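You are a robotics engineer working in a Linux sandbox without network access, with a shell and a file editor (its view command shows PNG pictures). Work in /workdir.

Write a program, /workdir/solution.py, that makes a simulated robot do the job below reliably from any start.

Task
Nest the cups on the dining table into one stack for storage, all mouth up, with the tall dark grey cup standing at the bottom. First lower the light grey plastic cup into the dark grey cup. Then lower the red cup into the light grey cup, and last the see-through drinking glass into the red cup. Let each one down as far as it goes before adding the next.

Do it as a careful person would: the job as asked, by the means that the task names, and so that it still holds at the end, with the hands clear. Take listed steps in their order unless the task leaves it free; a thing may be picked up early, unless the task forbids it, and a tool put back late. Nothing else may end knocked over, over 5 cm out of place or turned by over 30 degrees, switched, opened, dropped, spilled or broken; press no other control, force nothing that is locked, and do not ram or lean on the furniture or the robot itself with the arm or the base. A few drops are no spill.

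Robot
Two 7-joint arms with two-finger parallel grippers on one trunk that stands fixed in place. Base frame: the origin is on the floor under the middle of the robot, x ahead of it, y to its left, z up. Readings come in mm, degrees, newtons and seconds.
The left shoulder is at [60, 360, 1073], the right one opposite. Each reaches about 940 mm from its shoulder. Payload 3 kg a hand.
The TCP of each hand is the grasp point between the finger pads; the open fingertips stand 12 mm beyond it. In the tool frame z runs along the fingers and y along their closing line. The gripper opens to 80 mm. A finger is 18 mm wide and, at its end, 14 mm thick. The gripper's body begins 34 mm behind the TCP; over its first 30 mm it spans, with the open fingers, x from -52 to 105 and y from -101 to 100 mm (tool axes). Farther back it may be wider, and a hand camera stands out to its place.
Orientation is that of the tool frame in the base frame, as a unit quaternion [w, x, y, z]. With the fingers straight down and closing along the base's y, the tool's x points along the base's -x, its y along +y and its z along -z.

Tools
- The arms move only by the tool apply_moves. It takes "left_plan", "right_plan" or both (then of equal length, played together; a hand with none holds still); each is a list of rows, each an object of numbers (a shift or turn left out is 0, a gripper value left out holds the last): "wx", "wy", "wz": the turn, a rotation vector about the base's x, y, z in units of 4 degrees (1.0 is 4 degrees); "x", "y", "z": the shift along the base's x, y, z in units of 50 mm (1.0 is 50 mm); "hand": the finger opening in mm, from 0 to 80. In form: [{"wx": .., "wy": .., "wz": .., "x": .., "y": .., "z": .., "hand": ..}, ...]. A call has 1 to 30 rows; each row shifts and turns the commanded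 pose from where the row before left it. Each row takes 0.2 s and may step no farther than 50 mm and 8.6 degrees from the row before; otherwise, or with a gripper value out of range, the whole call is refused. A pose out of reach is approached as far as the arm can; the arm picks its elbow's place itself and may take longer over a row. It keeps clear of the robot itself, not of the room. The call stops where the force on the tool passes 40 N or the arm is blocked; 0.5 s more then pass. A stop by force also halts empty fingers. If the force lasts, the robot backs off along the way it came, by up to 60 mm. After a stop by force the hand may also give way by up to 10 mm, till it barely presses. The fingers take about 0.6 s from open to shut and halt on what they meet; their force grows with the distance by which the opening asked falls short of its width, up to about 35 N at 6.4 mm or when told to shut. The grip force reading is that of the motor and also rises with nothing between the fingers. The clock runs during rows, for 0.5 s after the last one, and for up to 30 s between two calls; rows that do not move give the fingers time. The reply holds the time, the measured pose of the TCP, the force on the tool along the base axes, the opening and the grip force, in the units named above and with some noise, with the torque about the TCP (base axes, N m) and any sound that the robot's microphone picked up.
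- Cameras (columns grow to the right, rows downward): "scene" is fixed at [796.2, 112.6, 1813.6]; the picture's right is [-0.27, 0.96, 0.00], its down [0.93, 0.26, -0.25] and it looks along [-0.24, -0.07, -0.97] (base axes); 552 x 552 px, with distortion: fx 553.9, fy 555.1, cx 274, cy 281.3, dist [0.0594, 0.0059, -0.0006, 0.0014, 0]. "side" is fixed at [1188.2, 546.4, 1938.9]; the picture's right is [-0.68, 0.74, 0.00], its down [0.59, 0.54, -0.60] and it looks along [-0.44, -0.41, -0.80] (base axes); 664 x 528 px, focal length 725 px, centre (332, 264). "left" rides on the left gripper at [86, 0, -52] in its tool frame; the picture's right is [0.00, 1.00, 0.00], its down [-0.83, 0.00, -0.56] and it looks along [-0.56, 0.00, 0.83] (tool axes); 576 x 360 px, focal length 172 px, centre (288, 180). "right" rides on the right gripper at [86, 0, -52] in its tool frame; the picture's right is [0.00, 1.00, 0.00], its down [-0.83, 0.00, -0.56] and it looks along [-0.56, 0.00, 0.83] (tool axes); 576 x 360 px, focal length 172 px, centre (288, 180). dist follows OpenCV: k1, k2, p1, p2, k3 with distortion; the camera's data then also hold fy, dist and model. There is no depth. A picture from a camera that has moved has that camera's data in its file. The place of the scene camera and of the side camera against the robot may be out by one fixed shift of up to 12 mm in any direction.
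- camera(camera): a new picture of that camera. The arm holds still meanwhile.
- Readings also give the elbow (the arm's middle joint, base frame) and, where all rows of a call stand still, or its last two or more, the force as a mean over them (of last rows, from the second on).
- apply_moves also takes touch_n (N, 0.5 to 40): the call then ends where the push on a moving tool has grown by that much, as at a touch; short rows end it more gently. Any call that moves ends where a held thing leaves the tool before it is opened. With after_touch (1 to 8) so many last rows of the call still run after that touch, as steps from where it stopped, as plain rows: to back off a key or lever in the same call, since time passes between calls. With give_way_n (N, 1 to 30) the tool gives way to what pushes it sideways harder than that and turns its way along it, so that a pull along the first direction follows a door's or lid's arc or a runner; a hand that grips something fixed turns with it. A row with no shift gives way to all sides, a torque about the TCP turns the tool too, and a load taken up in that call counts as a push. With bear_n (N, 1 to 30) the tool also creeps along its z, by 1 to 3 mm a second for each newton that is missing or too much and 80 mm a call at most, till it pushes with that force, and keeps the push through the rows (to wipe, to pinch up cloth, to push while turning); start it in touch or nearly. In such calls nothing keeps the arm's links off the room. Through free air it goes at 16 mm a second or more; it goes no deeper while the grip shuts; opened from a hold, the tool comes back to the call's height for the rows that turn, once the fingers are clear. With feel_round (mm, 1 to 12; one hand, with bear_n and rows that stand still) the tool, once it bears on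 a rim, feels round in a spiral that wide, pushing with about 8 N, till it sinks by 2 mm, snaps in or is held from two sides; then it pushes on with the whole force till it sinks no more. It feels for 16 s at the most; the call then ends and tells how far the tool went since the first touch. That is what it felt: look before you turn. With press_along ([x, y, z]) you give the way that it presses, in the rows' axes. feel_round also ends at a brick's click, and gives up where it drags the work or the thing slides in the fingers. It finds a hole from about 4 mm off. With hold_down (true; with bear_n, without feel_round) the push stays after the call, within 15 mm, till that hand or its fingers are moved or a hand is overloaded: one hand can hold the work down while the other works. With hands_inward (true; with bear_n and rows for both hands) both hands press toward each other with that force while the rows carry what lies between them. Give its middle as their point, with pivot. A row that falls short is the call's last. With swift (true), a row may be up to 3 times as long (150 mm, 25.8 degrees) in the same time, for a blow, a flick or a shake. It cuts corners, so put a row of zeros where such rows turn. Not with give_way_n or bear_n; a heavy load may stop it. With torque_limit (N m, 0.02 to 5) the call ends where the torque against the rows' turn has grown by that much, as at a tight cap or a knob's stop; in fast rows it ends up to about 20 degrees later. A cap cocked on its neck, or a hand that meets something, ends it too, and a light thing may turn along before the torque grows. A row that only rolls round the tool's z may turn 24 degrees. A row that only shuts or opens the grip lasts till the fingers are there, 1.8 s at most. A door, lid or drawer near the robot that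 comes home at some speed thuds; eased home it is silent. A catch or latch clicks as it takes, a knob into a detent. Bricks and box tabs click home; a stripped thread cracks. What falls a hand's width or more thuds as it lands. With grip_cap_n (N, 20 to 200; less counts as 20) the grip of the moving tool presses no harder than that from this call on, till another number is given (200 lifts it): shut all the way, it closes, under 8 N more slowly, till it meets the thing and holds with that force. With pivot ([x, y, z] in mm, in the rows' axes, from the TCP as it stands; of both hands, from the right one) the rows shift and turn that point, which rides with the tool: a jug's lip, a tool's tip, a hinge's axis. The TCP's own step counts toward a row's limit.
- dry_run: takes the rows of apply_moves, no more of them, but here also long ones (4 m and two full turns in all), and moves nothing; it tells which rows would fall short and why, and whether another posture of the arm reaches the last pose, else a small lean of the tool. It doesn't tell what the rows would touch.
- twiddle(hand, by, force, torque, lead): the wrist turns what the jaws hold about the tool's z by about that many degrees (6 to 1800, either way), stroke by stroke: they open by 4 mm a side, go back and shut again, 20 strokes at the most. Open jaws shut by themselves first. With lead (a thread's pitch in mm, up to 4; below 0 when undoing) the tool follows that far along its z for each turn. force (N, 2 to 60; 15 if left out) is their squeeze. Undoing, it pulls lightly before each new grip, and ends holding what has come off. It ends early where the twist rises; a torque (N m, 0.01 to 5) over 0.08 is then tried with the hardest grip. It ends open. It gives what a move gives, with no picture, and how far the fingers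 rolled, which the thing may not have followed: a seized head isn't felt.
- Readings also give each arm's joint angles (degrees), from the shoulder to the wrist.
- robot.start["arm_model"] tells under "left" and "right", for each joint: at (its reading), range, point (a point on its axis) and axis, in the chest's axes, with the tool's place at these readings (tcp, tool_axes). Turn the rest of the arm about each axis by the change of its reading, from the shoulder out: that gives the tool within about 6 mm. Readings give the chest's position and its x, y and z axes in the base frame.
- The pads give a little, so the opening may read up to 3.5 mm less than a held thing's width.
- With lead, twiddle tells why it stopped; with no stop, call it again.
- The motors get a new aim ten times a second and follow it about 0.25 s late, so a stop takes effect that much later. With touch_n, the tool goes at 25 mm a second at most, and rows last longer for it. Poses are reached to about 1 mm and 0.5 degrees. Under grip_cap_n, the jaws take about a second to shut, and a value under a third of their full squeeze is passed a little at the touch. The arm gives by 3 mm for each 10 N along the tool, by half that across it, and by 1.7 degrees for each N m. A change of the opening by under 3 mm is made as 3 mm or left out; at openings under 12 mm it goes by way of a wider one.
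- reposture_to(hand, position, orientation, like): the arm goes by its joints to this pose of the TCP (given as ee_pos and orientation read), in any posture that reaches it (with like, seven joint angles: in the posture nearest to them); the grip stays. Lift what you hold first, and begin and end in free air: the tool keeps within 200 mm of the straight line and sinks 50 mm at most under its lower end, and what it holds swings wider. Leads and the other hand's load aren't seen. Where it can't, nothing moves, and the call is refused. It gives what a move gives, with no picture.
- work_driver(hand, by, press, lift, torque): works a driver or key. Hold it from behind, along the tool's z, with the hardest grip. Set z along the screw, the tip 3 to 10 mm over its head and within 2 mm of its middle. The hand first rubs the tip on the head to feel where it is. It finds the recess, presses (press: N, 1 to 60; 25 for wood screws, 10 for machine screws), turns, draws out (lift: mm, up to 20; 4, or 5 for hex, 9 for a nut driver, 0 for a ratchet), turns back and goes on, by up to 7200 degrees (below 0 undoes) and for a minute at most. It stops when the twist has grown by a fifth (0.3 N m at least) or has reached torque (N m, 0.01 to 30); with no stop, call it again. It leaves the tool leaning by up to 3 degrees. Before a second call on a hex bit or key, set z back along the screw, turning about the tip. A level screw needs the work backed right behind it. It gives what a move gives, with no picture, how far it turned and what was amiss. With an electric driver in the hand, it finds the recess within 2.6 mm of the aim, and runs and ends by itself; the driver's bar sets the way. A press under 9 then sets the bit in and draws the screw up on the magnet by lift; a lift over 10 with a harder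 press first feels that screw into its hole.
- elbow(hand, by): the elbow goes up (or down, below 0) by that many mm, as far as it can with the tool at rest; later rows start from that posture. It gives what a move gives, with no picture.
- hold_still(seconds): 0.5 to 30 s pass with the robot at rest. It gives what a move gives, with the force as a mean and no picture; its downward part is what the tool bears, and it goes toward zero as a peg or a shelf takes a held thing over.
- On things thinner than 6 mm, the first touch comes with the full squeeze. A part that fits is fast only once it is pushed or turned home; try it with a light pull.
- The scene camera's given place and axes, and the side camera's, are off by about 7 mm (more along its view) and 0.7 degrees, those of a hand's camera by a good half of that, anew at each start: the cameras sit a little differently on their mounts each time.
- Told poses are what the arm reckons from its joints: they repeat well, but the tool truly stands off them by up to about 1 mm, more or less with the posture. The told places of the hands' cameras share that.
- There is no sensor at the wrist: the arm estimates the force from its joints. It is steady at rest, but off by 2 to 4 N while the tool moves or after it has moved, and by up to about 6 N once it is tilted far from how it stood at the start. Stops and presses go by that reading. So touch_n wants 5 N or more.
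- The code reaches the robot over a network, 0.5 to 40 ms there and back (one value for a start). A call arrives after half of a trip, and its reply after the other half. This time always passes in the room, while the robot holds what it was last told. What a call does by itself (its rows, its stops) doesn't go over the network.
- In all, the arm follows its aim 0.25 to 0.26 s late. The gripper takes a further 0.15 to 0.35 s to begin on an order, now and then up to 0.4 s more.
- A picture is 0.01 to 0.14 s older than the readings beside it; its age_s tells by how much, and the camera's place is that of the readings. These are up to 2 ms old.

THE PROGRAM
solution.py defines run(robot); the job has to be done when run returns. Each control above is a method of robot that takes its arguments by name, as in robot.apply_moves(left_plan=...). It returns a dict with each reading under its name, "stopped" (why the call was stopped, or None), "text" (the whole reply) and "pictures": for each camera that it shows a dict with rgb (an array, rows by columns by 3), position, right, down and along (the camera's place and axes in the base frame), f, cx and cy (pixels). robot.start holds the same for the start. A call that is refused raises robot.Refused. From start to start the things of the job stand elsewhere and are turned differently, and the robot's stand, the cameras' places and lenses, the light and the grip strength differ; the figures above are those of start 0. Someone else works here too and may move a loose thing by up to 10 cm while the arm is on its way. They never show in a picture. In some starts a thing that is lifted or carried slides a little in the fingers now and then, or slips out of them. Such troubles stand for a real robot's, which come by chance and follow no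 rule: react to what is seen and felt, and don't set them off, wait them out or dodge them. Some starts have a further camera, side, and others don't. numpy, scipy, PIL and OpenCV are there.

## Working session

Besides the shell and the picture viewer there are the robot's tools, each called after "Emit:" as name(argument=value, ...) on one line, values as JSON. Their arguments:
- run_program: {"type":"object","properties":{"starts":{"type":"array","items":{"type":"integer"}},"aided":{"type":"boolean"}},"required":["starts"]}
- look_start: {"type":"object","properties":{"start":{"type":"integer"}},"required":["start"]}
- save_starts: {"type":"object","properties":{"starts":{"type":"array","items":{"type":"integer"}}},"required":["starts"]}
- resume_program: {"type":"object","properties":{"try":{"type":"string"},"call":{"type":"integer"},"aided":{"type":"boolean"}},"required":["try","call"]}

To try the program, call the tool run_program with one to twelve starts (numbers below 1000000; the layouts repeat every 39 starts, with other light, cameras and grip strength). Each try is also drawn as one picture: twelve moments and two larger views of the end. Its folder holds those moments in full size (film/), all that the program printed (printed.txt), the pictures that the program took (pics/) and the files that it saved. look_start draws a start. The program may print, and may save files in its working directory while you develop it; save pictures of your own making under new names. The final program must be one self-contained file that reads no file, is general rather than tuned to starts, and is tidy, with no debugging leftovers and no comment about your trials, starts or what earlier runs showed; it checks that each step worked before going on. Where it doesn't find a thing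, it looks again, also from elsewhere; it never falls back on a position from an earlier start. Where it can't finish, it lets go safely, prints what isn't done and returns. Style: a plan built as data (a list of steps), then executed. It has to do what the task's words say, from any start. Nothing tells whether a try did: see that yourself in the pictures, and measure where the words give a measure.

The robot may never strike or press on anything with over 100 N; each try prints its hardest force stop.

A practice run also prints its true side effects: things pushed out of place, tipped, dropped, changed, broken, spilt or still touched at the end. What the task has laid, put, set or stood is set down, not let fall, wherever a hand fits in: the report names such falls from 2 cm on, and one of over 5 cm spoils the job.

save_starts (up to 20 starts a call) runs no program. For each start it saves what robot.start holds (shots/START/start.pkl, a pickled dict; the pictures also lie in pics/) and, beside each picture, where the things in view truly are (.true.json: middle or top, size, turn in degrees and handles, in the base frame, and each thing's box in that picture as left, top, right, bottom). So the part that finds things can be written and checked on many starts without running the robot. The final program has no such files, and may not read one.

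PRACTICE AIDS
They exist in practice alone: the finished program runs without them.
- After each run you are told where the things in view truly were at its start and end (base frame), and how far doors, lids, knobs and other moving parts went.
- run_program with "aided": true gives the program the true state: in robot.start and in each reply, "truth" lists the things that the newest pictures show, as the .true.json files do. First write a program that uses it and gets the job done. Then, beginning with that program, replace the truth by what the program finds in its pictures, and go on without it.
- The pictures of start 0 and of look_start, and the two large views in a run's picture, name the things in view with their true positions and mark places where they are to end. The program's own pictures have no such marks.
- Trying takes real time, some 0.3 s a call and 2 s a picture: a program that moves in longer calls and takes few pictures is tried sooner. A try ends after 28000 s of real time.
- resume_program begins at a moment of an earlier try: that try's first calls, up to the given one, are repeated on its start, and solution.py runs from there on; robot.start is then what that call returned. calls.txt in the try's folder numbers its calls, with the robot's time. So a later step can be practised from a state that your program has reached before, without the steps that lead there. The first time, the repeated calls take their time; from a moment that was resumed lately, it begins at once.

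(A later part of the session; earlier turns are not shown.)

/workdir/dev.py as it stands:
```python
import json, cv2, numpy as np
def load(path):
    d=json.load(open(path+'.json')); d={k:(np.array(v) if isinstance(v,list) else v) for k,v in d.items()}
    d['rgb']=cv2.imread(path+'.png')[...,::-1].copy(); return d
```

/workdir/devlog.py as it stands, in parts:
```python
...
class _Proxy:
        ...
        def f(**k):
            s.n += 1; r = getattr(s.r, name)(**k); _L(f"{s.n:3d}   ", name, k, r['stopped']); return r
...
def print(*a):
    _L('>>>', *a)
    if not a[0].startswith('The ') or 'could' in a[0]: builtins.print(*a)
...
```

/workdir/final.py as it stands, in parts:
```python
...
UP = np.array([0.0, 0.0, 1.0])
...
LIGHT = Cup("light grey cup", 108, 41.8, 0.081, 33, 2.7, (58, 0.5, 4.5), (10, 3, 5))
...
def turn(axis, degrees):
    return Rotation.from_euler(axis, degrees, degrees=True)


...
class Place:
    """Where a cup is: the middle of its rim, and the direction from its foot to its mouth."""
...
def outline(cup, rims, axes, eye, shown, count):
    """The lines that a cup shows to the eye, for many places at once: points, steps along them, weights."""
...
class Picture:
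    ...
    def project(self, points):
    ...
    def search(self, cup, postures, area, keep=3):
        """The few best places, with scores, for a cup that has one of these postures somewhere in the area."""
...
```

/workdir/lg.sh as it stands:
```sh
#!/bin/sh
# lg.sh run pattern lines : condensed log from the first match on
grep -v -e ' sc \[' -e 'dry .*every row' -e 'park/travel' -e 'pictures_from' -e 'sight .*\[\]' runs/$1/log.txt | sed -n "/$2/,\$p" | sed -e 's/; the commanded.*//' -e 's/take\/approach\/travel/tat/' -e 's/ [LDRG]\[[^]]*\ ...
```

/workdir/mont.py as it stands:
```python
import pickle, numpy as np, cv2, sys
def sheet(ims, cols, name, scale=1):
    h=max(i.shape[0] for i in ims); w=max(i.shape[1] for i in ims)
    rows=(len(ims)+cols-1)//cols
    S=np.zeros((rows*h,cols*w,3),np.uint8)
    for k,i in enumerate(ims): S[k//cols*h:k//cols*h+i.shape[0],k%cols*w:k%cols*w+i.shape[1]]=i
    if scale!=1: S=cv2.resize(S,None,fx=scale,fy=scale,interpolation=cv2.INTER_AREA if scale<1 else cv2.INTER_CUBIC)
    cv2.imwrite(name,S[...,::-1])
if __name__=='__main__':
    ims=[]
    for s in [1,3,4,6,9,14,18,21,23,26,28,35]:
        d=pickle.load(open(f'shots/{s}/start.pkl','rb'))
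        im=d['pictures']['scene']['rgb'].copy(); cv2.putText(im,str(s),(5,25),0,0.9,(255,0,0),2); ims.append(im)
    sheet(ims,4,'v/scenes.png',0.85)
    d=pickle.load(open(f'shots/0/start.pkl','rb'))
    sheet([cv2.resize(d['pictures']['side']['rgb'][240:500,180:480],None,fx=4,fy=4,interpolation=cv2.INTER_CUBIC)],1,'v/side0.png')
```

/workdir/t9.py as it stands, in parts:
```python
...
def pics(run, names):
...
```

Emit:
run_program(starts=[116,117,118,119,120,121], aided=true)

```text
start 116: the program ran to its end; ended at 207 s after 134 calls; force stops 0; side effects: none; picture: runs/010_start116/film.png
truly, at the start (base frame, mm): plastic cup middle [738.0, 46.0, 814.0], turned 14.0 degrees; tall plastic cup middle [557.0, 91.0, 824.0], turned 135.0 degrees; plastic cup middle [777.0, 284.0, 805.0], turned -134.0 degrees; drinking glass middle [801.0, -70.0, 813.0], turned -162.0 degrees; lid middle [735.0, 370.0, 816.0], turned 135.0 degrees; bottle cap middle [450.0, 148.0, 767.0], turned 135.0 degrees; modelling clay tub middle [735.0, 370.0, 789.0], turned 135.0 degrees; charging cable middle [650.0, 399.0, 740.0]
truly, at the end (base frame, mm): plastic cup middle [557.0, 91.0, 885.0], turned -13.0 degrees; tall plastic cup middle [557.0, 91.0, 824.0], turned 135.0 degrees; plastic cup middle [558.0, 90.0, 935.0], turned -157.0 degrees; drinking glass middle [558.0, 90.0, 976.0], turned -166.0 degrees
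truly, parts that move: keyboard delete key slides from 0 (shut) to 2 (open) mm: -0 at the start, -0 to -0 on the way, -0 at the end; keyboard zero key slides from 0 (shut) to 2 (open) mm: -0 at the start, -0 to -0 on the way, -0 at the end; keyboard nine key slides from 0 (shut) to 2 (open) mm: -0 at the start, -0 to -0 on the way, -0 at the end; keyboard enter key slides from 0 (shut) to 2 (open) mm: -0 at the start, -0 to -0 on the way, -0 at the end; keyboard p key slides from 0 (shut) to 2 (open) mm: -0 at the start, -0 to -0 on the way, -0 at the end; keyboard eight key slides from 0 (shut) to 2 (open) mm: -0 at the start, -0 to -0 on the way, -0 at the end; keyboard colon key slides from 0 (shut) to 2 (open) mm: -0 at the start, -0 to -0 on the way, -0 at the end; keyboard seven key slides from 0 (shut) to 2 (open) mm: -0 at the start, -0 to -0 on the way, -0 at the end
tip red cup 136
undone 0

start 117: the program ran to its end; ended at 593 s after 234 calls; force stops 0; side effects: screwdriver was pushed out of place; cup dark was pushed out of place; cup grey was dropped, not set down; picture: runs/010_start117/film.png
truly, at the start (base frame, mm): plastic cup middle [714.0, 23.0, 814.0], turned -61.0 degrees; tall plastic cup middle [573.0, 78.0, 824.0], turned 160.0 degrees; plastic cup middle [803.0, 235.0, 805.0], turned -17.0 degrees; drinking glass middle [809.0, -50.0, 813.0], turned 107.0 degrees; bottle cap middle [450.0, 148.0, 767.0], turned 135.0 degrees
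truly, at the end (base frame, mm): plastic cup middle [381.0, 532.0, 568.0], turned -20.0 degrees; tall plastic cup middle [380.0, 532.0, 505.0], turned -166.0 degrees; plastic cup middle [803.0, 235.0, 805.0], turned -17.0 degrees; drinking glass middle [837.0, 43.0, 796.0], turned 167.0 degrees
truly, parts that move: keyboard delete key slides from 0 (shut) to 2 (open) mm: -0 at the start, -0 to -0 on the way, -0 at the end; keyboard zero key slides from 0 (shut) to 2 (open) mm: -0 at the start, -0 to -0 on the way, -0 at the end; keyboard nine key slides from 0 (shut) to 2 (open) mm: -0 at the start, -0 to -0 on the way, -0 at the end; keyboard p key slides from 0 (shut) to 2 (open) mm: -0 at the start, -0 to -0 on the way, -0 at the end; keyboard enter key slides from 0 (shut) to 2 (open) mm: -0 at the start, -0 to -0 on the way, -0 at the end; keyboard eight key slides from 0 (shut) to 2 (open) mm: -0 at the start, -0 to -0 on the way, -0 at the end; keyboard seven key slides from 0 (shut) to 2 (open) mm: -0 at the start, -0 to -0 on the way, -0 at the end; keyboard o key slides from 0 (shut) to 2 (open) mm: -0 at the start, -0 to -0 on the way, -0 at the end
Setback: the light grey cup sticks high in the dark grey cup.
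Setback: the dark grey cup is nowhere to be seen.
Setback: the dark grey cup is nowhere to be seen.
Setback: the dark grey cup is nowhere to be seen.
Setback: the dark grey cup is nowhere to be seen.
Setback: the dark grey cup is nowhere to be seen.
tip drinking glass 80
Setback: no arm can get hold of the drinking glass.
Setback: no arm can get hold of the drinking glass.
Setback: no arm can get hold of the drinking glass.
Setback: no arm can get hold of the drinking glass.
Setback: no arm can get hold of the drinking glass.
Setback: no arm can get hold of the drinking glass.
undone 1

start 118: the program ran to its end; ended at 187 s after 128 calls; force stops 0; side effects: none; picture: runs/010_start118/film.png
truly, at the start (base frame, mm): plastic cup middle [725.0, 35.0, 814.0], turned 176.0 degrees; tall plastic cup middle [582.0, 88.0, 824.0], turned -102.0 degrees; plastic cup middle [748.0, 182.0, 805.0], turned -143.0 degrees; drinking glass middle [835.0, -49.0, 813.0], turned -95.0 degrees; lid middle [735.0, 370.0, 816.0], turned 135.0 degrees; bottle cap middle [450.0, 148.0, 767.0], turned 135.0 degrees; modelling clay tub middle [735.0, 370.0, 789.0], turned 135.0 degrees; charging cable middle [650.0, 399.0, 740.0]
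truly, at the end (base frame, mm): plastic cup middle [583.0, 90.0, 885.0], turned 148.0 degrees; tall plastic cup middle [583.0, 90.0, 824.0], turned -105.0 degrees; plastic cup middle [583.0, 90.0, 935.0], turned -108.0 degrees; drinking glass middle [583.0, 91.0, 977.0], turned -165.0 degrees
truly, parts that move: keyboard delete key slides from 0 (shut) to 2 (open) mm: -0 at the start, -0 to -0 on the way, -0 at the end; keyboard enter key slides from 0 (shut) to 2 (open) mm: -0 at the start, -0 to -0 on the way, -0 at the end; keyboard zero key slides from 0 (shut) to 2 (open) mm: -0 at the start, -0 to -0 on the way, -0 at the end; keyboard shift key slides from 0 (shut) to 2 (open) mm: -0 at the start, -0 to -0 on the way, -0 at the end; keyboard p key slides from 0 (shut) to 2 (open) mm: -0 at the start, -0 to -0 on the way, -0 at the end; keyboard nine key slides from 0 (shut) to 2 (open) mm: -0 at the start, -0 to -0 on the way, -0 at the end; keyboard eight key slides from 0 (shut) to 2 (open) mm: -0 at the start, -0 to -0 on the way, -0 at the end; keyboard seven key slides from 0 (shut) to 2 (open) mm: -0 at the start, -0 to -0 on the way, -0 at the end
tip red cup 59
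undone 0

start 119: the program crashed; ended at 386 s after 203 calls; force stops 0; side effects: jelly glass is still touched; beaker is still touched; picture: runs/010_start119/film.png
truly, at the start (base frame, mm): plastic cup middle [709.0, 79.0, 814.0], turned 53.0 degrees; tall plastic cup middle [592.0, 126.0, 824.0], turned 135.0 degrees; plastic cup middle [803.0, 216.0, 805.0], turned 123.0 degrees; drinking glass middle [899.0, -113.0, 813.0], turned 102.0 degrees; lid middle [770.0, 405.0, 816.0], turned 135.0 degrees; modelling clay tub middle [770.0, 405.0, 789.0], turned 135.0 degrees; charging cable middle [685.0, 434.0, 740.0]; bottle cap middle [485.0, 183.0, 767.0], turned 135.0 degrees
truly, at the end (base frame, mm): plastic cup middle [594.0, 130.0, 884.0], turned 54.0 degrees; tall plastic cup middle [594.0, 130.0, 824.0], turned 131.0 degrees; plastic cup middle [595.0, 129.0, 936.0], turned 122.0 degrees; drinking glass middle [749.0, 12.0, 805.0], turned -25.0 degrees; door key middle [887.0, 91.0, 762.0], turned 145.0 degrees; screwdriver middle [919.0, 123.0, 771.0], turned -97.0 degrees; bottle cap middle [485.0, 183.0, 767.0], turned 135.0 degrees; lid middle [770.0, 405.0, 816.0], turned 135.0 degrees; modelling clay tub middle [770.0, 405.0, 789.0], turned 135.0 degrees; keyboard delete key middle [1136.0, 19.0, 777.0], slid to -0.0 (shut 0.0, open 2.0); keyboard zero key middle [1135.0, -39.0, 777.0], slid to -0.0 (shut 0.0, open 2.0); keyboard nine key middle [1139.0, -60.0, 777.0], slid to -0.0 (shut 0.0, open 2.0); keyboard eight key middle [1142.0, -81.0, 777.0], slid to -0.0 (shut 0.0, open 2.0); keyboard p key middle [1154.0, -28.0, 777.0], slid to -0.0 (shut 0.0, open 2.0); keyboard o key middle [1158.0, -50.0, 777.0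], slid to -0.0 (shut 0.0, open 2.0); keyboard seven key middle [1145.0, -102.0, 777.0], slid to -0.0 (shut 0.0, open 2.0)
truly, parts that move: keyboard delete key slides from 0 (shut) to 2 (open) mm: -0 at the start, -0 to -0 on the way, -0 at the end; keyboard zero key slides from 0 (shut) to 2 (open) mm: -0 at the start, -0 to -0 on the way, -0 at the end; keyboard nine key slides from 0 (shut) to 2 (open) mm: -0 at the start, -0 to -0 on the way, -0 at the end; keyboard enter key slides from 0 (shut) to 2 (open) mm: -0 at the start, -0 to -0 on the way, -0 at the end; keyboard p key slides from 0 (shut) to 2 (open) mm: -0 at the start, -0 to -0 on the way, -0 at the end; keyboard eight key slides from 0 (shut) to 2 (open) mm: -0 at the start, -0 to -0 on the way, -0 at the end; keyboard seven key slides from 0 (shut) to 2 (open) mm: -0 at the start, -0 to -0 on the way, -0 at the end; keyboard six key slides from 0 (shut) to 2 (open) mm: -0 at the start, -0 to -0 on the way, -0 at the end
tip drinking glass 109
Setback: stopped in row 13 (right hand): the arm was blocked (forearm on something outside); the commanded pose is now the measured one.
Setback: stopped in row 12 (right hand): the arm was blocked (forearm on something outside); the commanded pose is now the measured one.
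Setback: stopped in row 12 (right hand): the arm was blocked (forearm on something outside); the commanded pose is now the measured one.
Setback: stopped in row 13 (right hand): the arm was blocked (forearm on something outside); the commanded pose is now the measured one.
Setback: stopped in row 14 (right hand): the arm was blocked (forearm on something outside); the commanded pose is now the measured one.
Setback: stopped in row 14 (right hand): the arm was blocked (forearm on something outside); the commanded pose is now the measured one.
Traceback (most recent call last):
  File "solution.py", line 1058, in run
    try: _run(_Proxy(robot))
         ~~~~^^^^^^^^^^^^^^^
  File "solution.py", line 1083, in _run
    undone = job.execute(PLAN[k:]); job.clear_away(); builtins.print('undone', len(undone))
                                    ~~~~~~~~~~~~~~^^
  File "solution.py", line 982, in clear_away
    self.set_down(self.carrier)
    ~~~~~~~~~~~~~^^^^^^^^^^^^^^
  File "solution.py", line 934, in set_down
    if self.let_down(arm, goal) < 9:
       ~~~~~~~~~~~~~^^^^^^^^^^^
  File "solution.py", line 1035, in w
    t = time.process_time(); out = f(self, *a, **k); after(self, out, time.process_time() - t, *a); return out
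                                   ~^^^^^^^^^^^^^^^
  File "solution.py", line 890, in let_down
    if drop > 4 and arm.feel(arm.pose.shifted(-drop * UP), pace):
                    ~~~~~~~~^^^^^^^^^^^^^^^^^^^^^^^^^^^^^^^^^^^^
  File "solution.py", line 619, in feel
    return self.play(rows_through([self.pose, goal], pace), touch_n=TOUCH)
           ~~~~~~~~~^^^^^^^^^^^^^^^^^^^^^^^^^^^^^^^^^^^^^^^^^^^^^^^^^^^^^^
  File "solution.py", line 606, in play
    raise Setback(stopped)
<run_path>.Setback: stopped in row 14 (right hand): the arm was blocked (forearm on something outside); the commanded pose is now the measured one

start 120: the program ran to its end; ended at 181 s after 129 calls; force stops 0; side effects: none; picture: runs/010_start120/film.png
truly, at the start (base frame, mm): plastic cup middle [654.0, 67.0, 814.0], turned 120.0 degrees; tall plastic cup middle [515.0, 132.0, 824.0], turned -46.0 degrees; plastic cup middle [711.0, 221.0, 805.0], turned -65.0 degrees; drinking glass middle [778.0, -31.0, 813.0], turned -117.0 degrees; bottle cap middle [415.0, 183.0, 767.0], turned 135.0 degrees; lid middle [699.0, 405.0, 816.0], turned 135.0 degrees; modelling clay tub middle [699.0, 405.0, 789.0], turned 135.0 degrees; charging cable middle [614.0, 434.0, 740.0]; door key middle [816.0, 91.0, 762.0], turned 145.0 degrees
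truly, at the end (base frame, mm): plastic cup middle [515.0, 132.0, 886.0], turned 103.0 degrees; tall plastic cup middle [515.0, 132.0, 824.0], turned -47.0 degrees; plastic cup middle [515.0, 132.0, 937.0], turned -73.0 degrees; drinking glass middle [515.0, 133.0, 979.0], turned -131.0 degrees
truly, parts that move: keyboard delete key slides from 0 (shut) to 2 (open) mm: -0 at the start, -0 to -0 on the way, -0 at the end; keyboard zero key slides from 0 (shut) to 2 (open) mm: -0 at the start, -0 to -0 on the way, -0 at the end; keyboard nine key slides from 0 (shut) to 2 (open) mm: -0 at the start, -0 to -0 on the way, -0 at the end; keyboard p key slides from 0 (shut) to 2 (open) mm: -0 at the start, -0 to -0 on the way, -0 at the end; keyboard enter key slides from 0 (shut) to 2 (open) mm: -0 at the start, -0 to -0 on the way, -0 at the end; keyboard eight key slides from 0 (shut) to 2 (open) mm: -0 at the start, -0 to -0 on the way, -0 at the end; keyboard seven key slides from 0 (shut) to 2 (open) mm: -0 at the start, -0 to -0 on the way, -0 at the end; keyboard o key slides from 0 (shut) to 2 (open) mm: -0 at the start, -0 to -0 on the way, -0 at the end
tip drinking glass -23
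undone 0

start 121: the program ran to its end; ended at 239 s after 161 calls; force stops 0; side effects: none; picture: runs/010_start121/film.png
truly, at the start (base frame, mm): plastic cup middle [637.0, 122.0, 814.0], turned -87.0 degrees; tall plastic cup middle [486.0, 161.0, 824.0], turned 135.0 degrees; plastic cup middle [680.0, 274.0, 805.0], turned -59.0 degrees; drinking glass middle [724.0, 7.0, 813.0], turned -87.0 degrees; lid middle [664.0, 440.0, 816.0], turned 135.0 degrees; door key middle [781.0, 127.0, 762.0], turned 145.0 degrees; modelling clay tub middle [664.0, 440.0, 789.0], turned 135.0 degrees
truly, at the end (base frame, mm): plastic cup middle [486.0, 163.0, 884.0], turned -90.0 degrees; tall plastic cup middle [486.0, 163.0, 824.0], turned 131.0 degrees; plastic cup middle [487.0, 163.0, 935.0], turned -88.0 degrees; drinking glass middle [486.0, 162.0, 977.0], turned -73.0 degrees; lid middle [664.0, 440.0, 816.0], turned 135.0 degrees
truly, parts that move: keyboard delete key slides from 0 (shut) to 2 (open) mm: -0 at the start, -0 to -0 on the way, -0 at the end; keyboard enter key slides from 0 (shut) to 2 (open) mm: -0 at the start, -0 to -0 on the way, -0 at the end; keyboard zero key slides from 0 (shut) to 2 (open) mm: -0 at the start, -0 to -0 on the way, -0 at the end; keyboard nine key slides from 0 (shut) to 2 (open) mm: -0 at the start, -0 to -0 on the way, -0 at the end; keyboard p key slides from 0 (shut) to 2 (open) mm: -0 at the start, -0 to -0 on the way, -0 at the end; keyboard eight key slides from 0 (shut) to 2 (open) mm: -0 at the start, -0 to -0 on the way, -0 at the end; keyboard shift key slides from 0 (shut) to 2 (open) mm: -0 at the start, -0 to -0 on the way, -0 at the end; keyboard colon key slides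 from 0 (shut) to 2 (open) mm: -0 at the start, -0 to -0 on the way, -0 at the end
tip red cup 173
Setback: the drinking glass is no longer between the fingers.
Setback: the drinking glass is no longer between the fingers.
undone 0
```

```bash
cd /workdir && ./lg.sh 010_start117 "choose" 52
```

```text
         choose left side1 pitch10 @[750.0, 43.0, 850.0][-61.0, -5.0, -10.0] stretch 653 0.4s
  7   19.2 l take/approach/set_fingers [419.6, 307.1, 1147.3] [0.1, -0.7, -0.2] 31.9  
  8   23.2 l tat/move [750.1, 42.9, 967.3] [-0.4, 0.1, -1.1] 31.9  
  9    look#5 left 
         follow light grey cup 2.1 P[714.7, 21.7, 868.0]t0.0
         follow red cup None P[812.1, 234.2, 850.0]t0.0
         follow drinking glass None P[813.6, -47.2, 865.0]t0.0
         follow dark grey cup None P[573.9, 78.9, 888.0]t0.0
 10   25.1 l take/approach/move [748.2, 41.3, 920.0] [-0.2, -0.1, -1.6] 31.9  
 11    look#6 left 
         follow light grey cup 0.4 P[714.7, 22.1, 868.0]t0.6
 12   26.4 l take/approach/move [748.7, 42.7, 889.6] [-0.9, 0.5, -1.0] 31.9  
 13    look#7 left 
         follow light grey cup 0.4 P[714.4, 22.0, 867.8]t0.7
 14   28.8 l take/feel [747.8, 41.1, 849.9] [-0.9, 0.4, -0.5] 31.9  
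 15   29.9 l take/set_fingers [748.1, 41.1, 850.1] [-0.7, 0.3, -0.9] 2.9  
 16   31.9 l rise/move [747.6, 41.2, 1015.3] [-0.6, 0.9, -1.6] 2.9  
 17    look#8 left  L[715, 23, 1034]t1
         held P[714.9, 20.7, 1033.7]t0.5 bite 21.0
         put @[607.0, 98.0, 922.0][-62.0, -4.0, -11.0] P[573.9, 78.9, 940.0]t0.0 0.0s
 19   33.9 l line_up/travel/move [631.1, 55.0, 1008.7] [-0.6, -0.4, -1.7] 2.9  
 20    look#9 left  L[598, 38, 1027]t1
         held P[595.2, 30.4, 1030.8]t4.6h-114 bite 27.9
         follow dark grey cup 2.3 P[574.2, 76.6, 888.0]t0.0
 21   35.8 l line_up/move [609.1, 99.3, 983.4] [-2.2, 0.5, -1.2] 2.9  
 22    look#10 left  L[575, 80, 1004]t5
         held P[572.7, 73.6, 1007.0]t2.0 bite 27.8
         over P[574.4, 77.1, 888.0]t0.0 0.66
 23   37.1 l line_up/move [610.5, 101.4, 976.3] [-0.4, 0.3, -0.7] 2.9  
 24   38.6 l line_up/feel [610.5, 102.4, 956.5] [-0.7, -0.7, -0.5] 2.9  
 25   40.2 l seat/let_down/feel [610.9, 102.7, 934.6] [-0.2, 0.0, 0.8] 2.9  
 26   41.5 l seat/let_down/feel [611.0, 102.3, 932.9] [-0.3, 0.1, -1.0] 2.9 TOUCH 
 27    look#11 left  L[576, 82, 955]t7 D[574, 77, 889]t3
         held P[575.7, 78.0, 954.4]t6.4h63 bite 20.1
         excess 14.4
 28   42.9 l seat/move [610.6, 102.2, 946.4] [0.7, 0.4, -1.9] 2.9  
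 29   44.5 l seat/move [617.2, 89.8, 947.0] [-1.6, 0.0, -1.7] 2.9  
 30   45.4 l seat/let_down/feel [616.9, 89.8, 937.0] [-1.1, -0.2, -2.1] 2.9  
 31   47.0 l seat/let_down/feel [617.6, 89.9, 932.8] [-0.6, 0.2, -1.2] 2.9 TOUCH 
 32    look#12 left  L[578, 81, 955]t6 D[575, 77, 889]t2
         held P[577.8, 77.3, 970.3]t10.0h24 bite 32.7
         excess 30.3
>>> Setback: the light grey cup sticks high in the dark grey cup.
 36    look#13 left  L[401, 501, 1196]t12 D[389, 515, 1132]t15
         held P[416.2, 477.8, 1210.8]t11.9h-41 bite 39.8
 37    look#14 right  L[401, 501, 1196]t12 D[389, 515, 1132]t15
 38    look#15 scene  L[401, 501, 1196]t12 D[389, 515, 1132]t15
 39    look#16 side  L[401, 501, 1196]t12 D[389, 515, 1132]t15
           sight red cup 1 [(1.45, 'P[801.6, 238.5, 850.0]t0.0')]
           sight dark grey cup 24 [(0.18, 'P[860.5, -428.9, 801.8]t86.1h57'), (0.16, 'P[839.1, -531.5, 801.8]t86.1h-133')]
 43    look#17 left  L[401, 500, 1196]t12 D[389, 513, 1133]t15
         held P[417.2, 475.2, 1210.2]t13.0h-43 bite 40.5
```

```bash
cd /workdir && ./lg.sh 010_start119 "TIPPED" 48; for s in 116 118 120 121; do echo == $s; grep -e TIPPED -e survey\ { -e 'choose [lr]' -e '>>>' runs/010_start$s/log.txt | sed -n '/TIPPED/,$p' | cut -c1-150 | head -12; done
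```

```text
TIPPED
 96    look#25 left  Gmid[848.0, -17.0, 794.0]t89
 97    look#26 right  Gmid[848.0, -17.0, 794.0]t89
 98    look#27 scene  Gmid[848.0, -17.0, 794.0]t89
 99    look#28 side  Gmid[848.0, -17.0, 794.0]t89
           sight drinking glass 1 [(0.2, 'P[947.7, 202.8, 1030.9]t0.0'), (0.19, 'P[989.9, 248.6, 1030.9]t0.0')]
           sight red cup 1 [(1.81, 'P[590.4, 126.9, 981.9]t0.0')]
           sight drinking glass 24 [(0.88, 'P[823.4, 29.3, 795.0]t89.3h115'), (0.79, 'P[867.3, -61.9, 795.0]t89.3h-63')]
         survey {'red ': 'P[590.4, 126.9, 981.9]t0.0', 'drin': 'P[823.4, 29.3, 795.0]t89.3h115'} 14.6s
         choose None 0.2s
         choose None 0.4s
         choose None 0.5s
         choose None 0.5s
         choose right side0 pitch-95 @[851.0, -36.0, 801.0][-65.0, 23.0, 6.0] stretch 705 0.6s
102  170.2 r tat/move [826.0, -57.2, 1062.1] [-0.5, 0.8, 0.2] 80.1  
103    look#29 right  Gmid[848.0, -17.0, 794.0]t89
         follow drinking glass 2.8 P[824.4, 31.9, 795.0]t89.3h116
         follow red cup None P[590.4, 126.9, 981.9]t0.0
104  173.1 r take/approach/move [826.8, -54.5, 876.0] [-0.8, 0.8, -1.8] 80.1  
105    look#30 right  Gmid[848.0, -17.0, 794.0]t89
         follow drinking glass 1.8 P[823.8, 30.9, 793.6]t91.4h116
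106  174.6 r take/approach/move [835.4, -45.6, 852.5] [-0.2, 1.2, -0.6] 80.1  
107    look#31 right  Gmid[848.0, -17.0, 794.0]t89
         follow drinking glass 2.5 P[823.5, 33.0, 794.8]t91.8h116
108  177.9 r take/feel [851.2, -32.0, 803.4] [0.8, -1.2, -0.1] 80.1  
109  179.5 r take/set_fingers [851.3, -31.8, 803.4] [0.4, -0.1, 0.1] 67.8  
110  182.6 r rise/move [837.0, -37.6, 1105.1] [0.1, 0.8, -1.7] 67.8  
111    look#32 right  Gmid[834.0, -22.0, 1096.0]t89
         held P[810.2, 24.8, 1096.5]t88.6h117 bite 67.5
         put None 0.0s
         put None 0.1s
         put None 0.1s
         put @[750.0, 23.0, 805.0][60.0, -6.0, 2.0] P[717.3, -36.7, 795.0]t89.3h-120 0.1s
113  193.6 r set_down/travel/move [612.9, -81.5, 1107.7] [-0.3, 0.9, -0.7] 67.8  
114  199.5 r set_down/travel/move [749.1, 23.3, 870.7] [-1.2, 0.8, 0.9] 67.8  
115    look#33 right  Gmid[743.0, 10.0, 860.0]t90
         held P[716.3, -36.1, 860.2]t89.2h-120 bite 67.6
116  200.8 r set_down/move [750.2, 22.6, 860.8] [0.1, 0.5, -0.8] 67.8  
117  202.8 r set_down/let_down/feel [750.2, 22.5, 822.5] [0.9, 1.0, -1.0] 67.8  
118  205.8 r set_down/let_down/feel [756.2, 25.0, 817.9] [-0.2, 0.5, -1.5] 67.8 stopped in row 13 (right hand): the arm was blocked (forearm on something outside)
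>>> Setback: stopped in row 13 (right hand): the arm was blocked (forearm on something outside)
122    look#34 left  Gmid[407.0, -534.0, 1169.0]t92
123    look#35 right  Gmid[407.0, -534.0, 1169.0]t92
         held P[357.3, -552.5, 1167.2]t91.3h-160 bite 67.5
124    look#36 scene  Gmid[407.0, -534.0, 1169.0]t92
125    look#37 side  Gmid[407.0, -534.0, 1169.0]t92
           sight red cup 1 [(1.79, 'P[585.7, 121.7, 981.9]t0.0')]
         survey {'red ': 'P[585.7, 121.7, 981.9]t0.0', 'drin': 'P[823.5, 33.0, 794.8]t91.8h116'} 3.0s
== 116
TIPPED
         survey {'red ': 'P[747.4, 304.0, 850.0]t0.0', 'ligh': 'P[557.6, 92.9, 941.0]t0.0', 'drin': 'P[800.0, -66.9, 865.0]t0.0'} 9.5s
         choose left side-1 pitch0 @[718.0, 279.0, 831.0][-50.0, 6.0, 0.0] stretch 563 0.3s
>>> The red cup is in the light grey cup.
         choose right side0 pitch-20 @[799.0, -67.0, 849.0][187.0, 0.0, 20.0] stretch 646 0.2s
>>> The drinking glass is in the red cup.
== 118
TIPPED
         survey {'red ': 'P[742.9, 162.3, 850.0]t0.0', 'ligh': 'P[583.9, 90.6, 940.6]t0.0', 'drin': 'P[837.7, -45.0, 865.0]t0.0'} 6.1s
         choose left side1 pitch0 @[759.0, 197.0, 831.0][-25.0, -6.0, -0.0] stretch 636 0.3s
>>> The red cup is in the light grey cup.
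         choose right side0 pitch-30 @[836.0, -45.0, 852.0][199.0, -0.0, 30.0] stretch 664 0.2s
         choose right side0 pitch-30 @[853.0, -101.0, 851.0][195.0, 1.0, 27.0] stretch 666 0.2s
         choose right side0 pitch-30 @[867.0, -134.0, 852.0][193.0, -0.0, 30.0] stretch 664 0.2s
>>> The drinking glass is in the red cup.
== 120
TIPPED
         survey {'red ': 'P[515.1, 132.0, 982.7]t0.0', 'drin': 'P[777.9, -34.1, 865.0]t0.0'} 6.8s
         choose right side0 pitch-20 @[777.0, -34.0, 849.0][177.0, 0.0, 20.0] stretch 644 0.2s
>>> The drinking glass is in the red cup.
== 121
TIPPED
         survey {'red ': 'P[699.9, 270.1, 850.0]t0.0', 'ligh': 'P[486.8, 160.4, 940.9]t0.0', 'drin': 'P[727.0, 4.7, 865.0]t0.0'} 7.6s
         choose left side1 pitch0 @[731.0, 293.0, 831.0][-53.0, -6.0, -0.0] stretch 602 0.3s
>>> The red cup is in the light grey cup.
         choose right side0 pitch10 @[725.0, 2.0, 847.0][50.0, 0.0, -10.0] stretch 638 0.4s
>>> Setback: the drinking glass is no longer between the fingers.
         survey {'red ': 'P[487.3, 162.3, 982.8]t0.0', 'drin': 'P[724.1, 7.5, 865.0]t0.0'} 6.7s
         choose right side0 pitch10 @[724.0, 7.0, 847.0][50.0, -0.0, -10.0] stretch 639 0.3s
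>>> Setback: the drinking glass is no longer between the fingers.
         survey {'red ': 'P[490.0, 147.6, 982.8]t0.0', 'drin': 'P[726.6, 5.8, 865.0]t0.0'} 5.9s
         choose right side0 pitch10 @[726.0, 5.0, 847.0][50.0, 0.0, -10.0] stretch 641 0.3s
>>> The drinking glass is in the red cup.
```

```bash
cd /workdir && export OMP_NUM_THREADS=1 OPENBLAS_NUM_THREADS=1 && ls runs/010_start117/pics | grep png | head -18 | tr '\n' ' '; ls runs/010_start119/film; cat > t13.py <<'EOF'
from t9 import *
run='runs/010_start117'
names=[int(f.split('/')[-1][:3]) for f in sorted(glob.glob(run+'/pics/*.png')) if '/000_' not in f][7:11]
fits=[((714.9,20.7,1033.7),.5,0),((595.2,30.4,1030.8),4.6,-114),((572.7,73.6,1007),2,0),((575.7,78,954.4),6.4,63)]
ims=[]
for p,(r,t,h) in zip(pics(run,names),fits):
    pl=Place(np.array(r),turn('z',h).apply(turn('y',t).apply(UP))); im=cv2.resize(p.shot['rgb'],None,fx=1.6,fy=1.6,interpolation=cv2.INTER_CUBIC)
    pts,_,w=outline(LIGHT,pl.rim[None],pl.axis[None],p.eye,108,48)
    for q,ww in zip(p.project(pts[0]),w[0,:,0]):
        if ww>0.2: cv2.circle(im,(int((q[0]+.5)*1.6),int((q[1]+.5)*1.6)),1,(255,0,0),-1)
    ims.append(im)
sheet(ims,2,'v/s.png')
EOF
python3 t13.py
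```

```text
000_left.png 000_right.png 000_scene.png 000_side.png 001_left.png 002_right.png 003_scene.png 004_side.png 011_left.png 013_left.png 015_left.png 020_left.png 024_left.png 026_left.png 032_left.png 038_left.png 043_left.png 044_right.png 00_0s.png
01_31s.png
02_50s.png
03_73s.png
04_102s.png
05_125s.png
06_165s.png
07_199s.png
08_245s.png
09_283s.png
10_316s.png
11_386s.png
```

View /workdir/v/s.png

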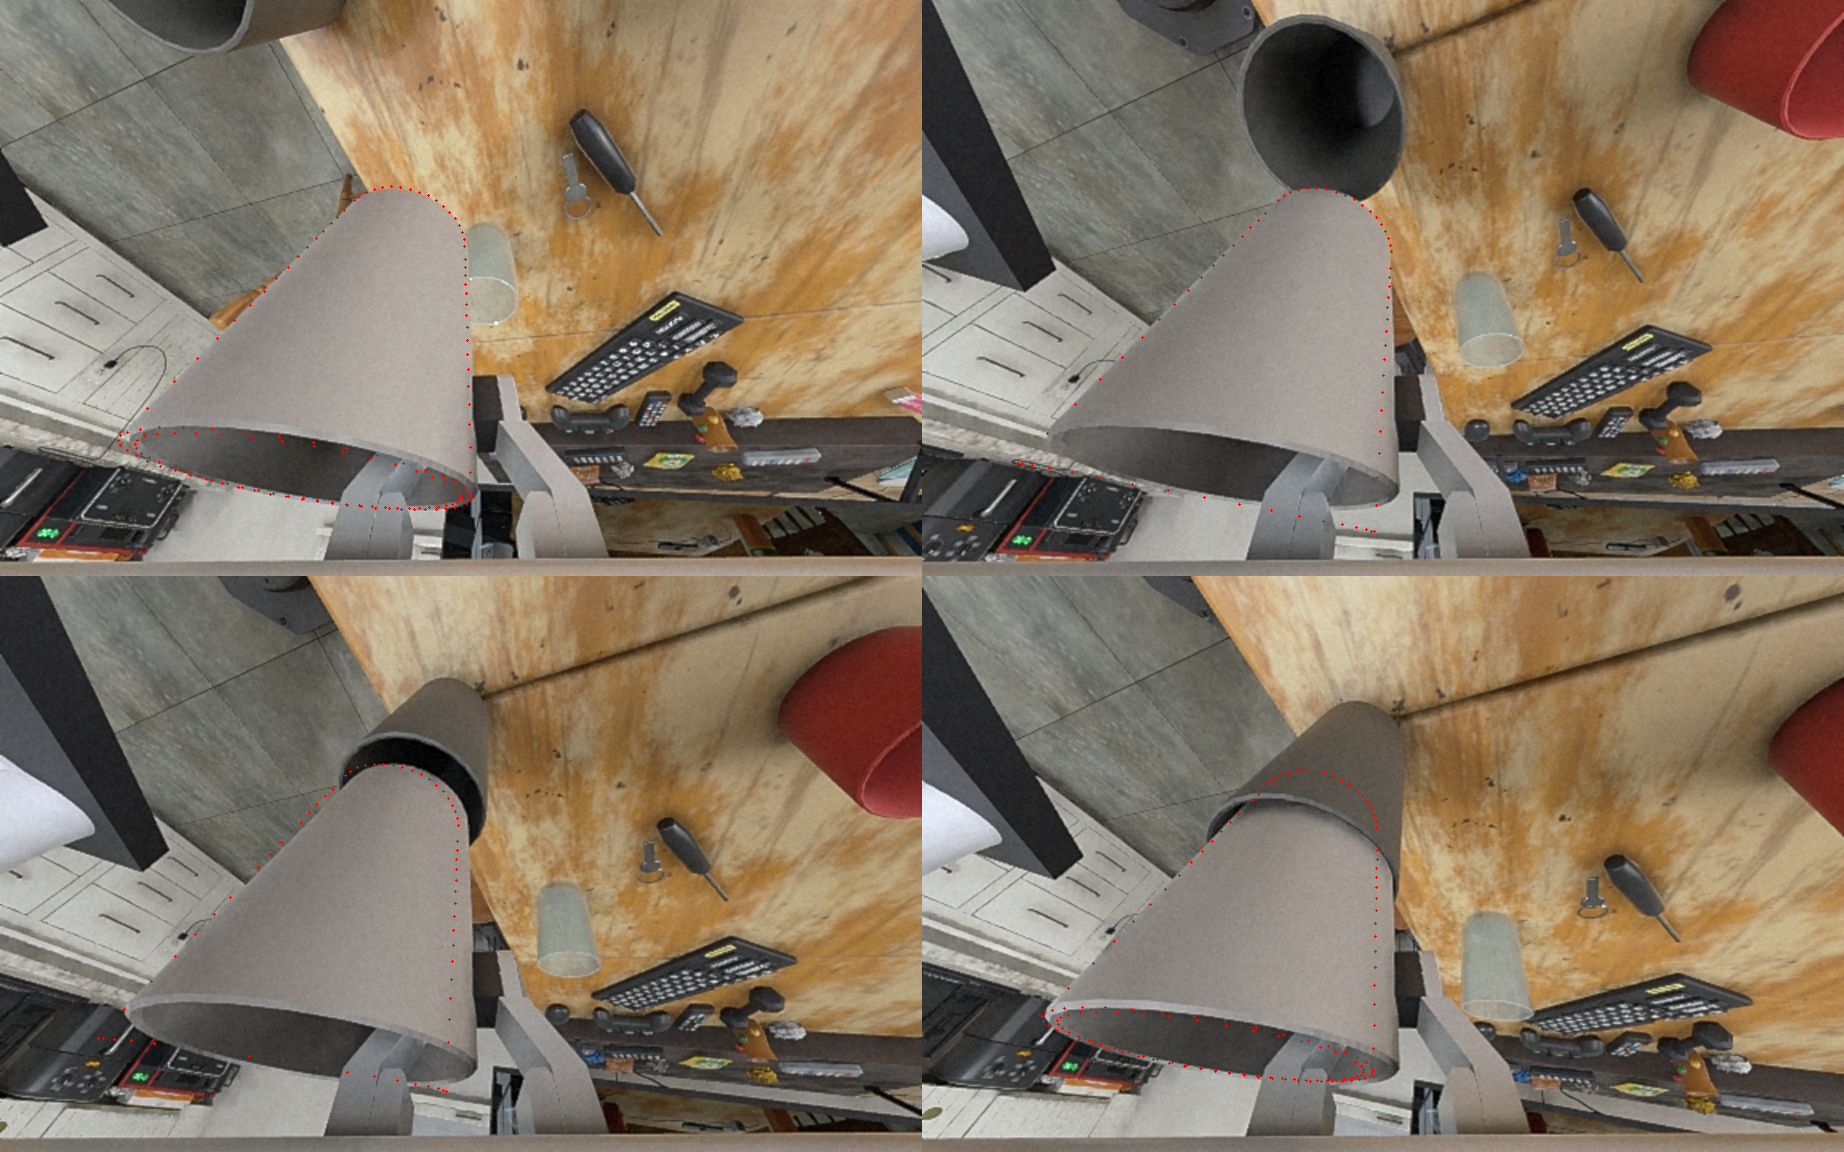

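View /workdir/runs/010_start119/film.png

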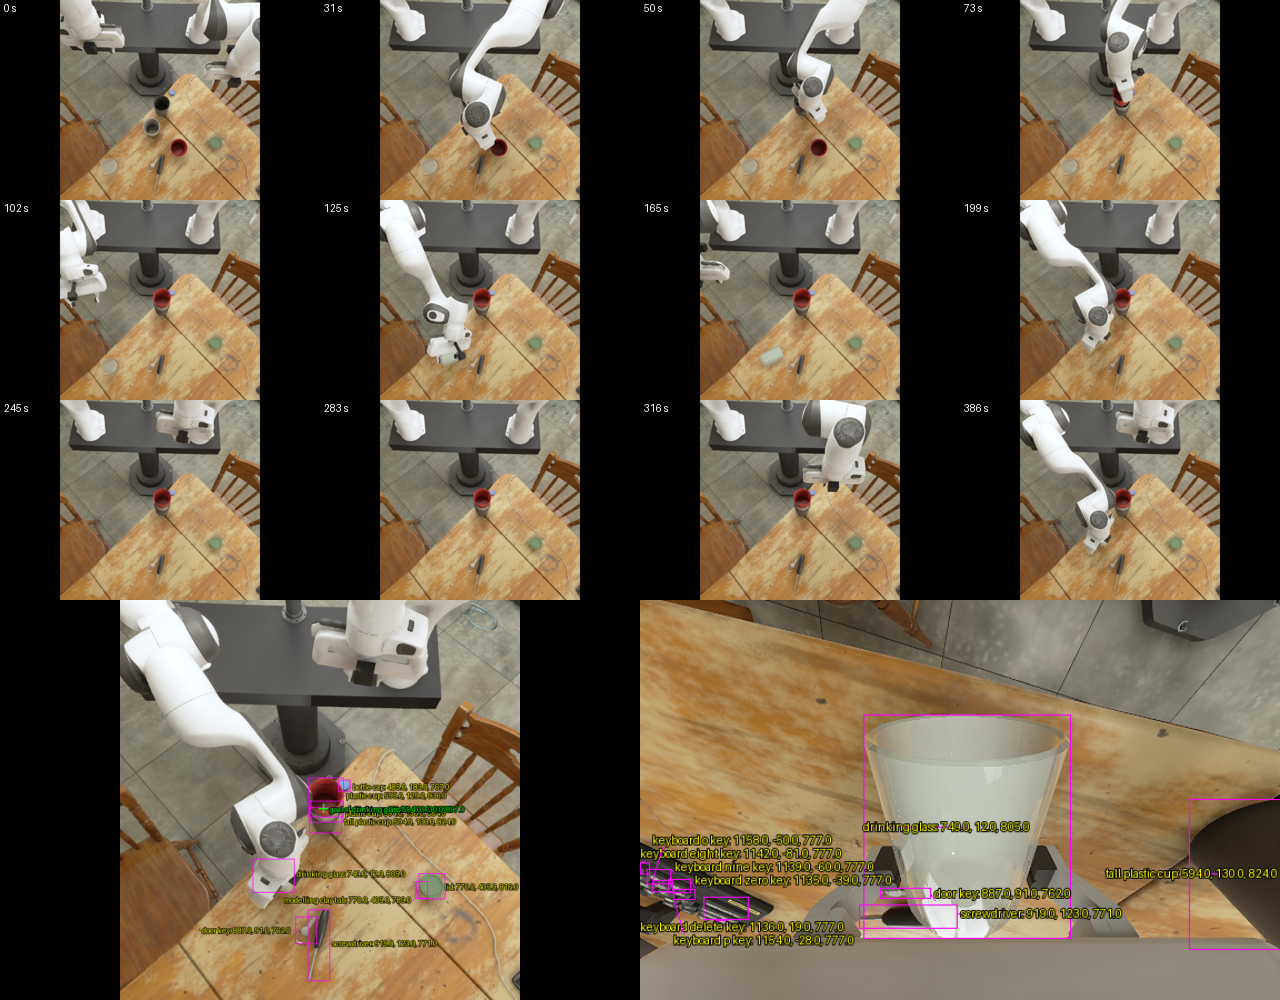

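```bash
cd /workdir && export OMP_NUM_THREADS=1 OPENBLAS_NUM_THREADS=1 && cat > held.py <<'EOF'
import re,glob,numpy as np,pickle
def parse(run):
    files=[f[:-4] for f in sorted(glob.glob(run+'/pics/*.png')) if '/000_' not in f]
    out=[]; grip=None; op={}; tag=''; take=0; last={}
    for l in open(run+'/log.txt'):
        w=l.split()
        if len(w)>3 and w[2] in('l','r'):
            op[w[2]]=float(l.split(']')[2].split()[0]); tag=w[3]
            if tag=='take/set_fingers': take+=1; tcp=np.array(eval(re.findall(r'\[[^\]]*\]',l)[0])); taken=dict(last)
        if w and w[0]=='choose' and w[1]!='None': grip=(int(w[2][4:]),int(w[3][5:]))
        if w and w[0]=='follow' and w[-2]!='None':
            m=re.search(r'P(\[[^\]]*\])t([\d.]+)(?:h(-?\d+))?',l); last=dict(cup=w[1],rim=np.array(eval(m[1])),tilt=float(m[2]),h=float(m[3] or 0))
        if len(w)>1 and w[1].startswith('look#'):
            k=int(w[1][5:]); cam=w[2]
            T={m[0]:(np.array(eval(m[1]),float)+.5,int(m[2])) for m in re.findall(r'([LDRG])(\[[^\]]*\])t(\d+)',l)}
        if w and w[0]=='held':
            m=re.search(r'P(\[[^\]]*\])t([\d.]+)(?:h(-?\d+))?',l); c={'light':'L','red':'R','drinking':'G','dark':'D'}[taken['cup']]
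            out.append(dict(run=run,k=k,file=files[k-1],cam=cam,cup=c,grip=grip,op=op[cam[0]],tag=tag,take=take,rim=np.array(eval(m[1])),tilt=float(m[2]),bite=float(w[-1]),truth=T.get(c)))
    return out
if __name__=='__main__':
    import sys
    D=[d for p in sys.argv[1:] for r in sorted(glob.glob(f'runs/{p}*')) for d in parse(r)]
    D=[d for d in D if d['truth'] is not None]; print(len(D))
    for d in D:
        e=d['rim']-d['truth'][0]
        if np.linalg.norm(e[:2])>3.5+d['truth'][1] or abs(e[2])>3.5 or abs(d['tilt']-d['truth'][1])>2: print(d['run'][5:],d['k'],d['cup'],d['grip'],d['tag'][:22],e.round(),d['tilt'],d['truth'][1],d['bite'])
EOF
python3 held.py 007 008 009 010 | grep -v "start117 [1-9][3-9]\|start117 [2-9][0-9]"
```

```text
374
007_start2 27 G (0, -45) rise/move [-0. -1.  1.] 2.3 0 12.6
007_start3 11 L (1, 0) seat/let_down/feel [-1.  1. 14.] 8.2 0 40.9
007_start3 12 L (1, 0) seat/let_down/feel [-1.  1. 14.] 10.1 0 41.3
008_start101 27 G (0, -20) seat/let_down/feel [ 2. -2. -0.] 3.5 0 18.6
008_start102 20 R (1, 0) seat/let_down/feel [-1. -4. -1.] 0.6 1 22.3
008_start104 45 G (0, 30) set_down/travel/move [ 6. -1.  3.] 0.4 4 18.4
008_start104 46 G (0, 30) set_down/let_down/feel [ 5. -1.  3.] 0.0 4 18.4
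008_start24 23 L (1, 30) line_up/travel/move [ 0. -1.  5.] 2.4 2 17.8
008_start3 11 L (1, 0) seat/let_down/feel [-6. -6. 13.] 7.7 0 41.8
008_start3 12 L (1, 0) seat/let_down/feel [-4. -8. 13.] 9.0 0 41.6
008_start3 13 L (1, 0) seat/let_down/feel [-1. -7. -4.] 0.7 0 19.0
010_start116 15 L (1, 0) seat/let_down/feel [ 2.  2. -4.] 0.6 1 20.7
010_start116 35 G (0, -20) rise/move [-1. -1. -1.] 2.5 0 17.2
010_start117 9 L (1, 10) line_up/travel/move [-3. -8.  3.] 4.6 1 27.9
010_start117 10 L (1, 10) line_up/move [-3. -7.  2.] 2.0 5 27.8
010_start117 12 L (1, 10) seat/let_down/feel [-1. -4. 15.] 10.0 6 32.7
010_start120 23 R (1, 0) seat/let_down/feel [-1. -3. -1.] 0.5 0 22.1
010_start121 27 R (1, 0) seat/let_down/feel [ 0. -4. -1.] 0.7 0 20.7
```

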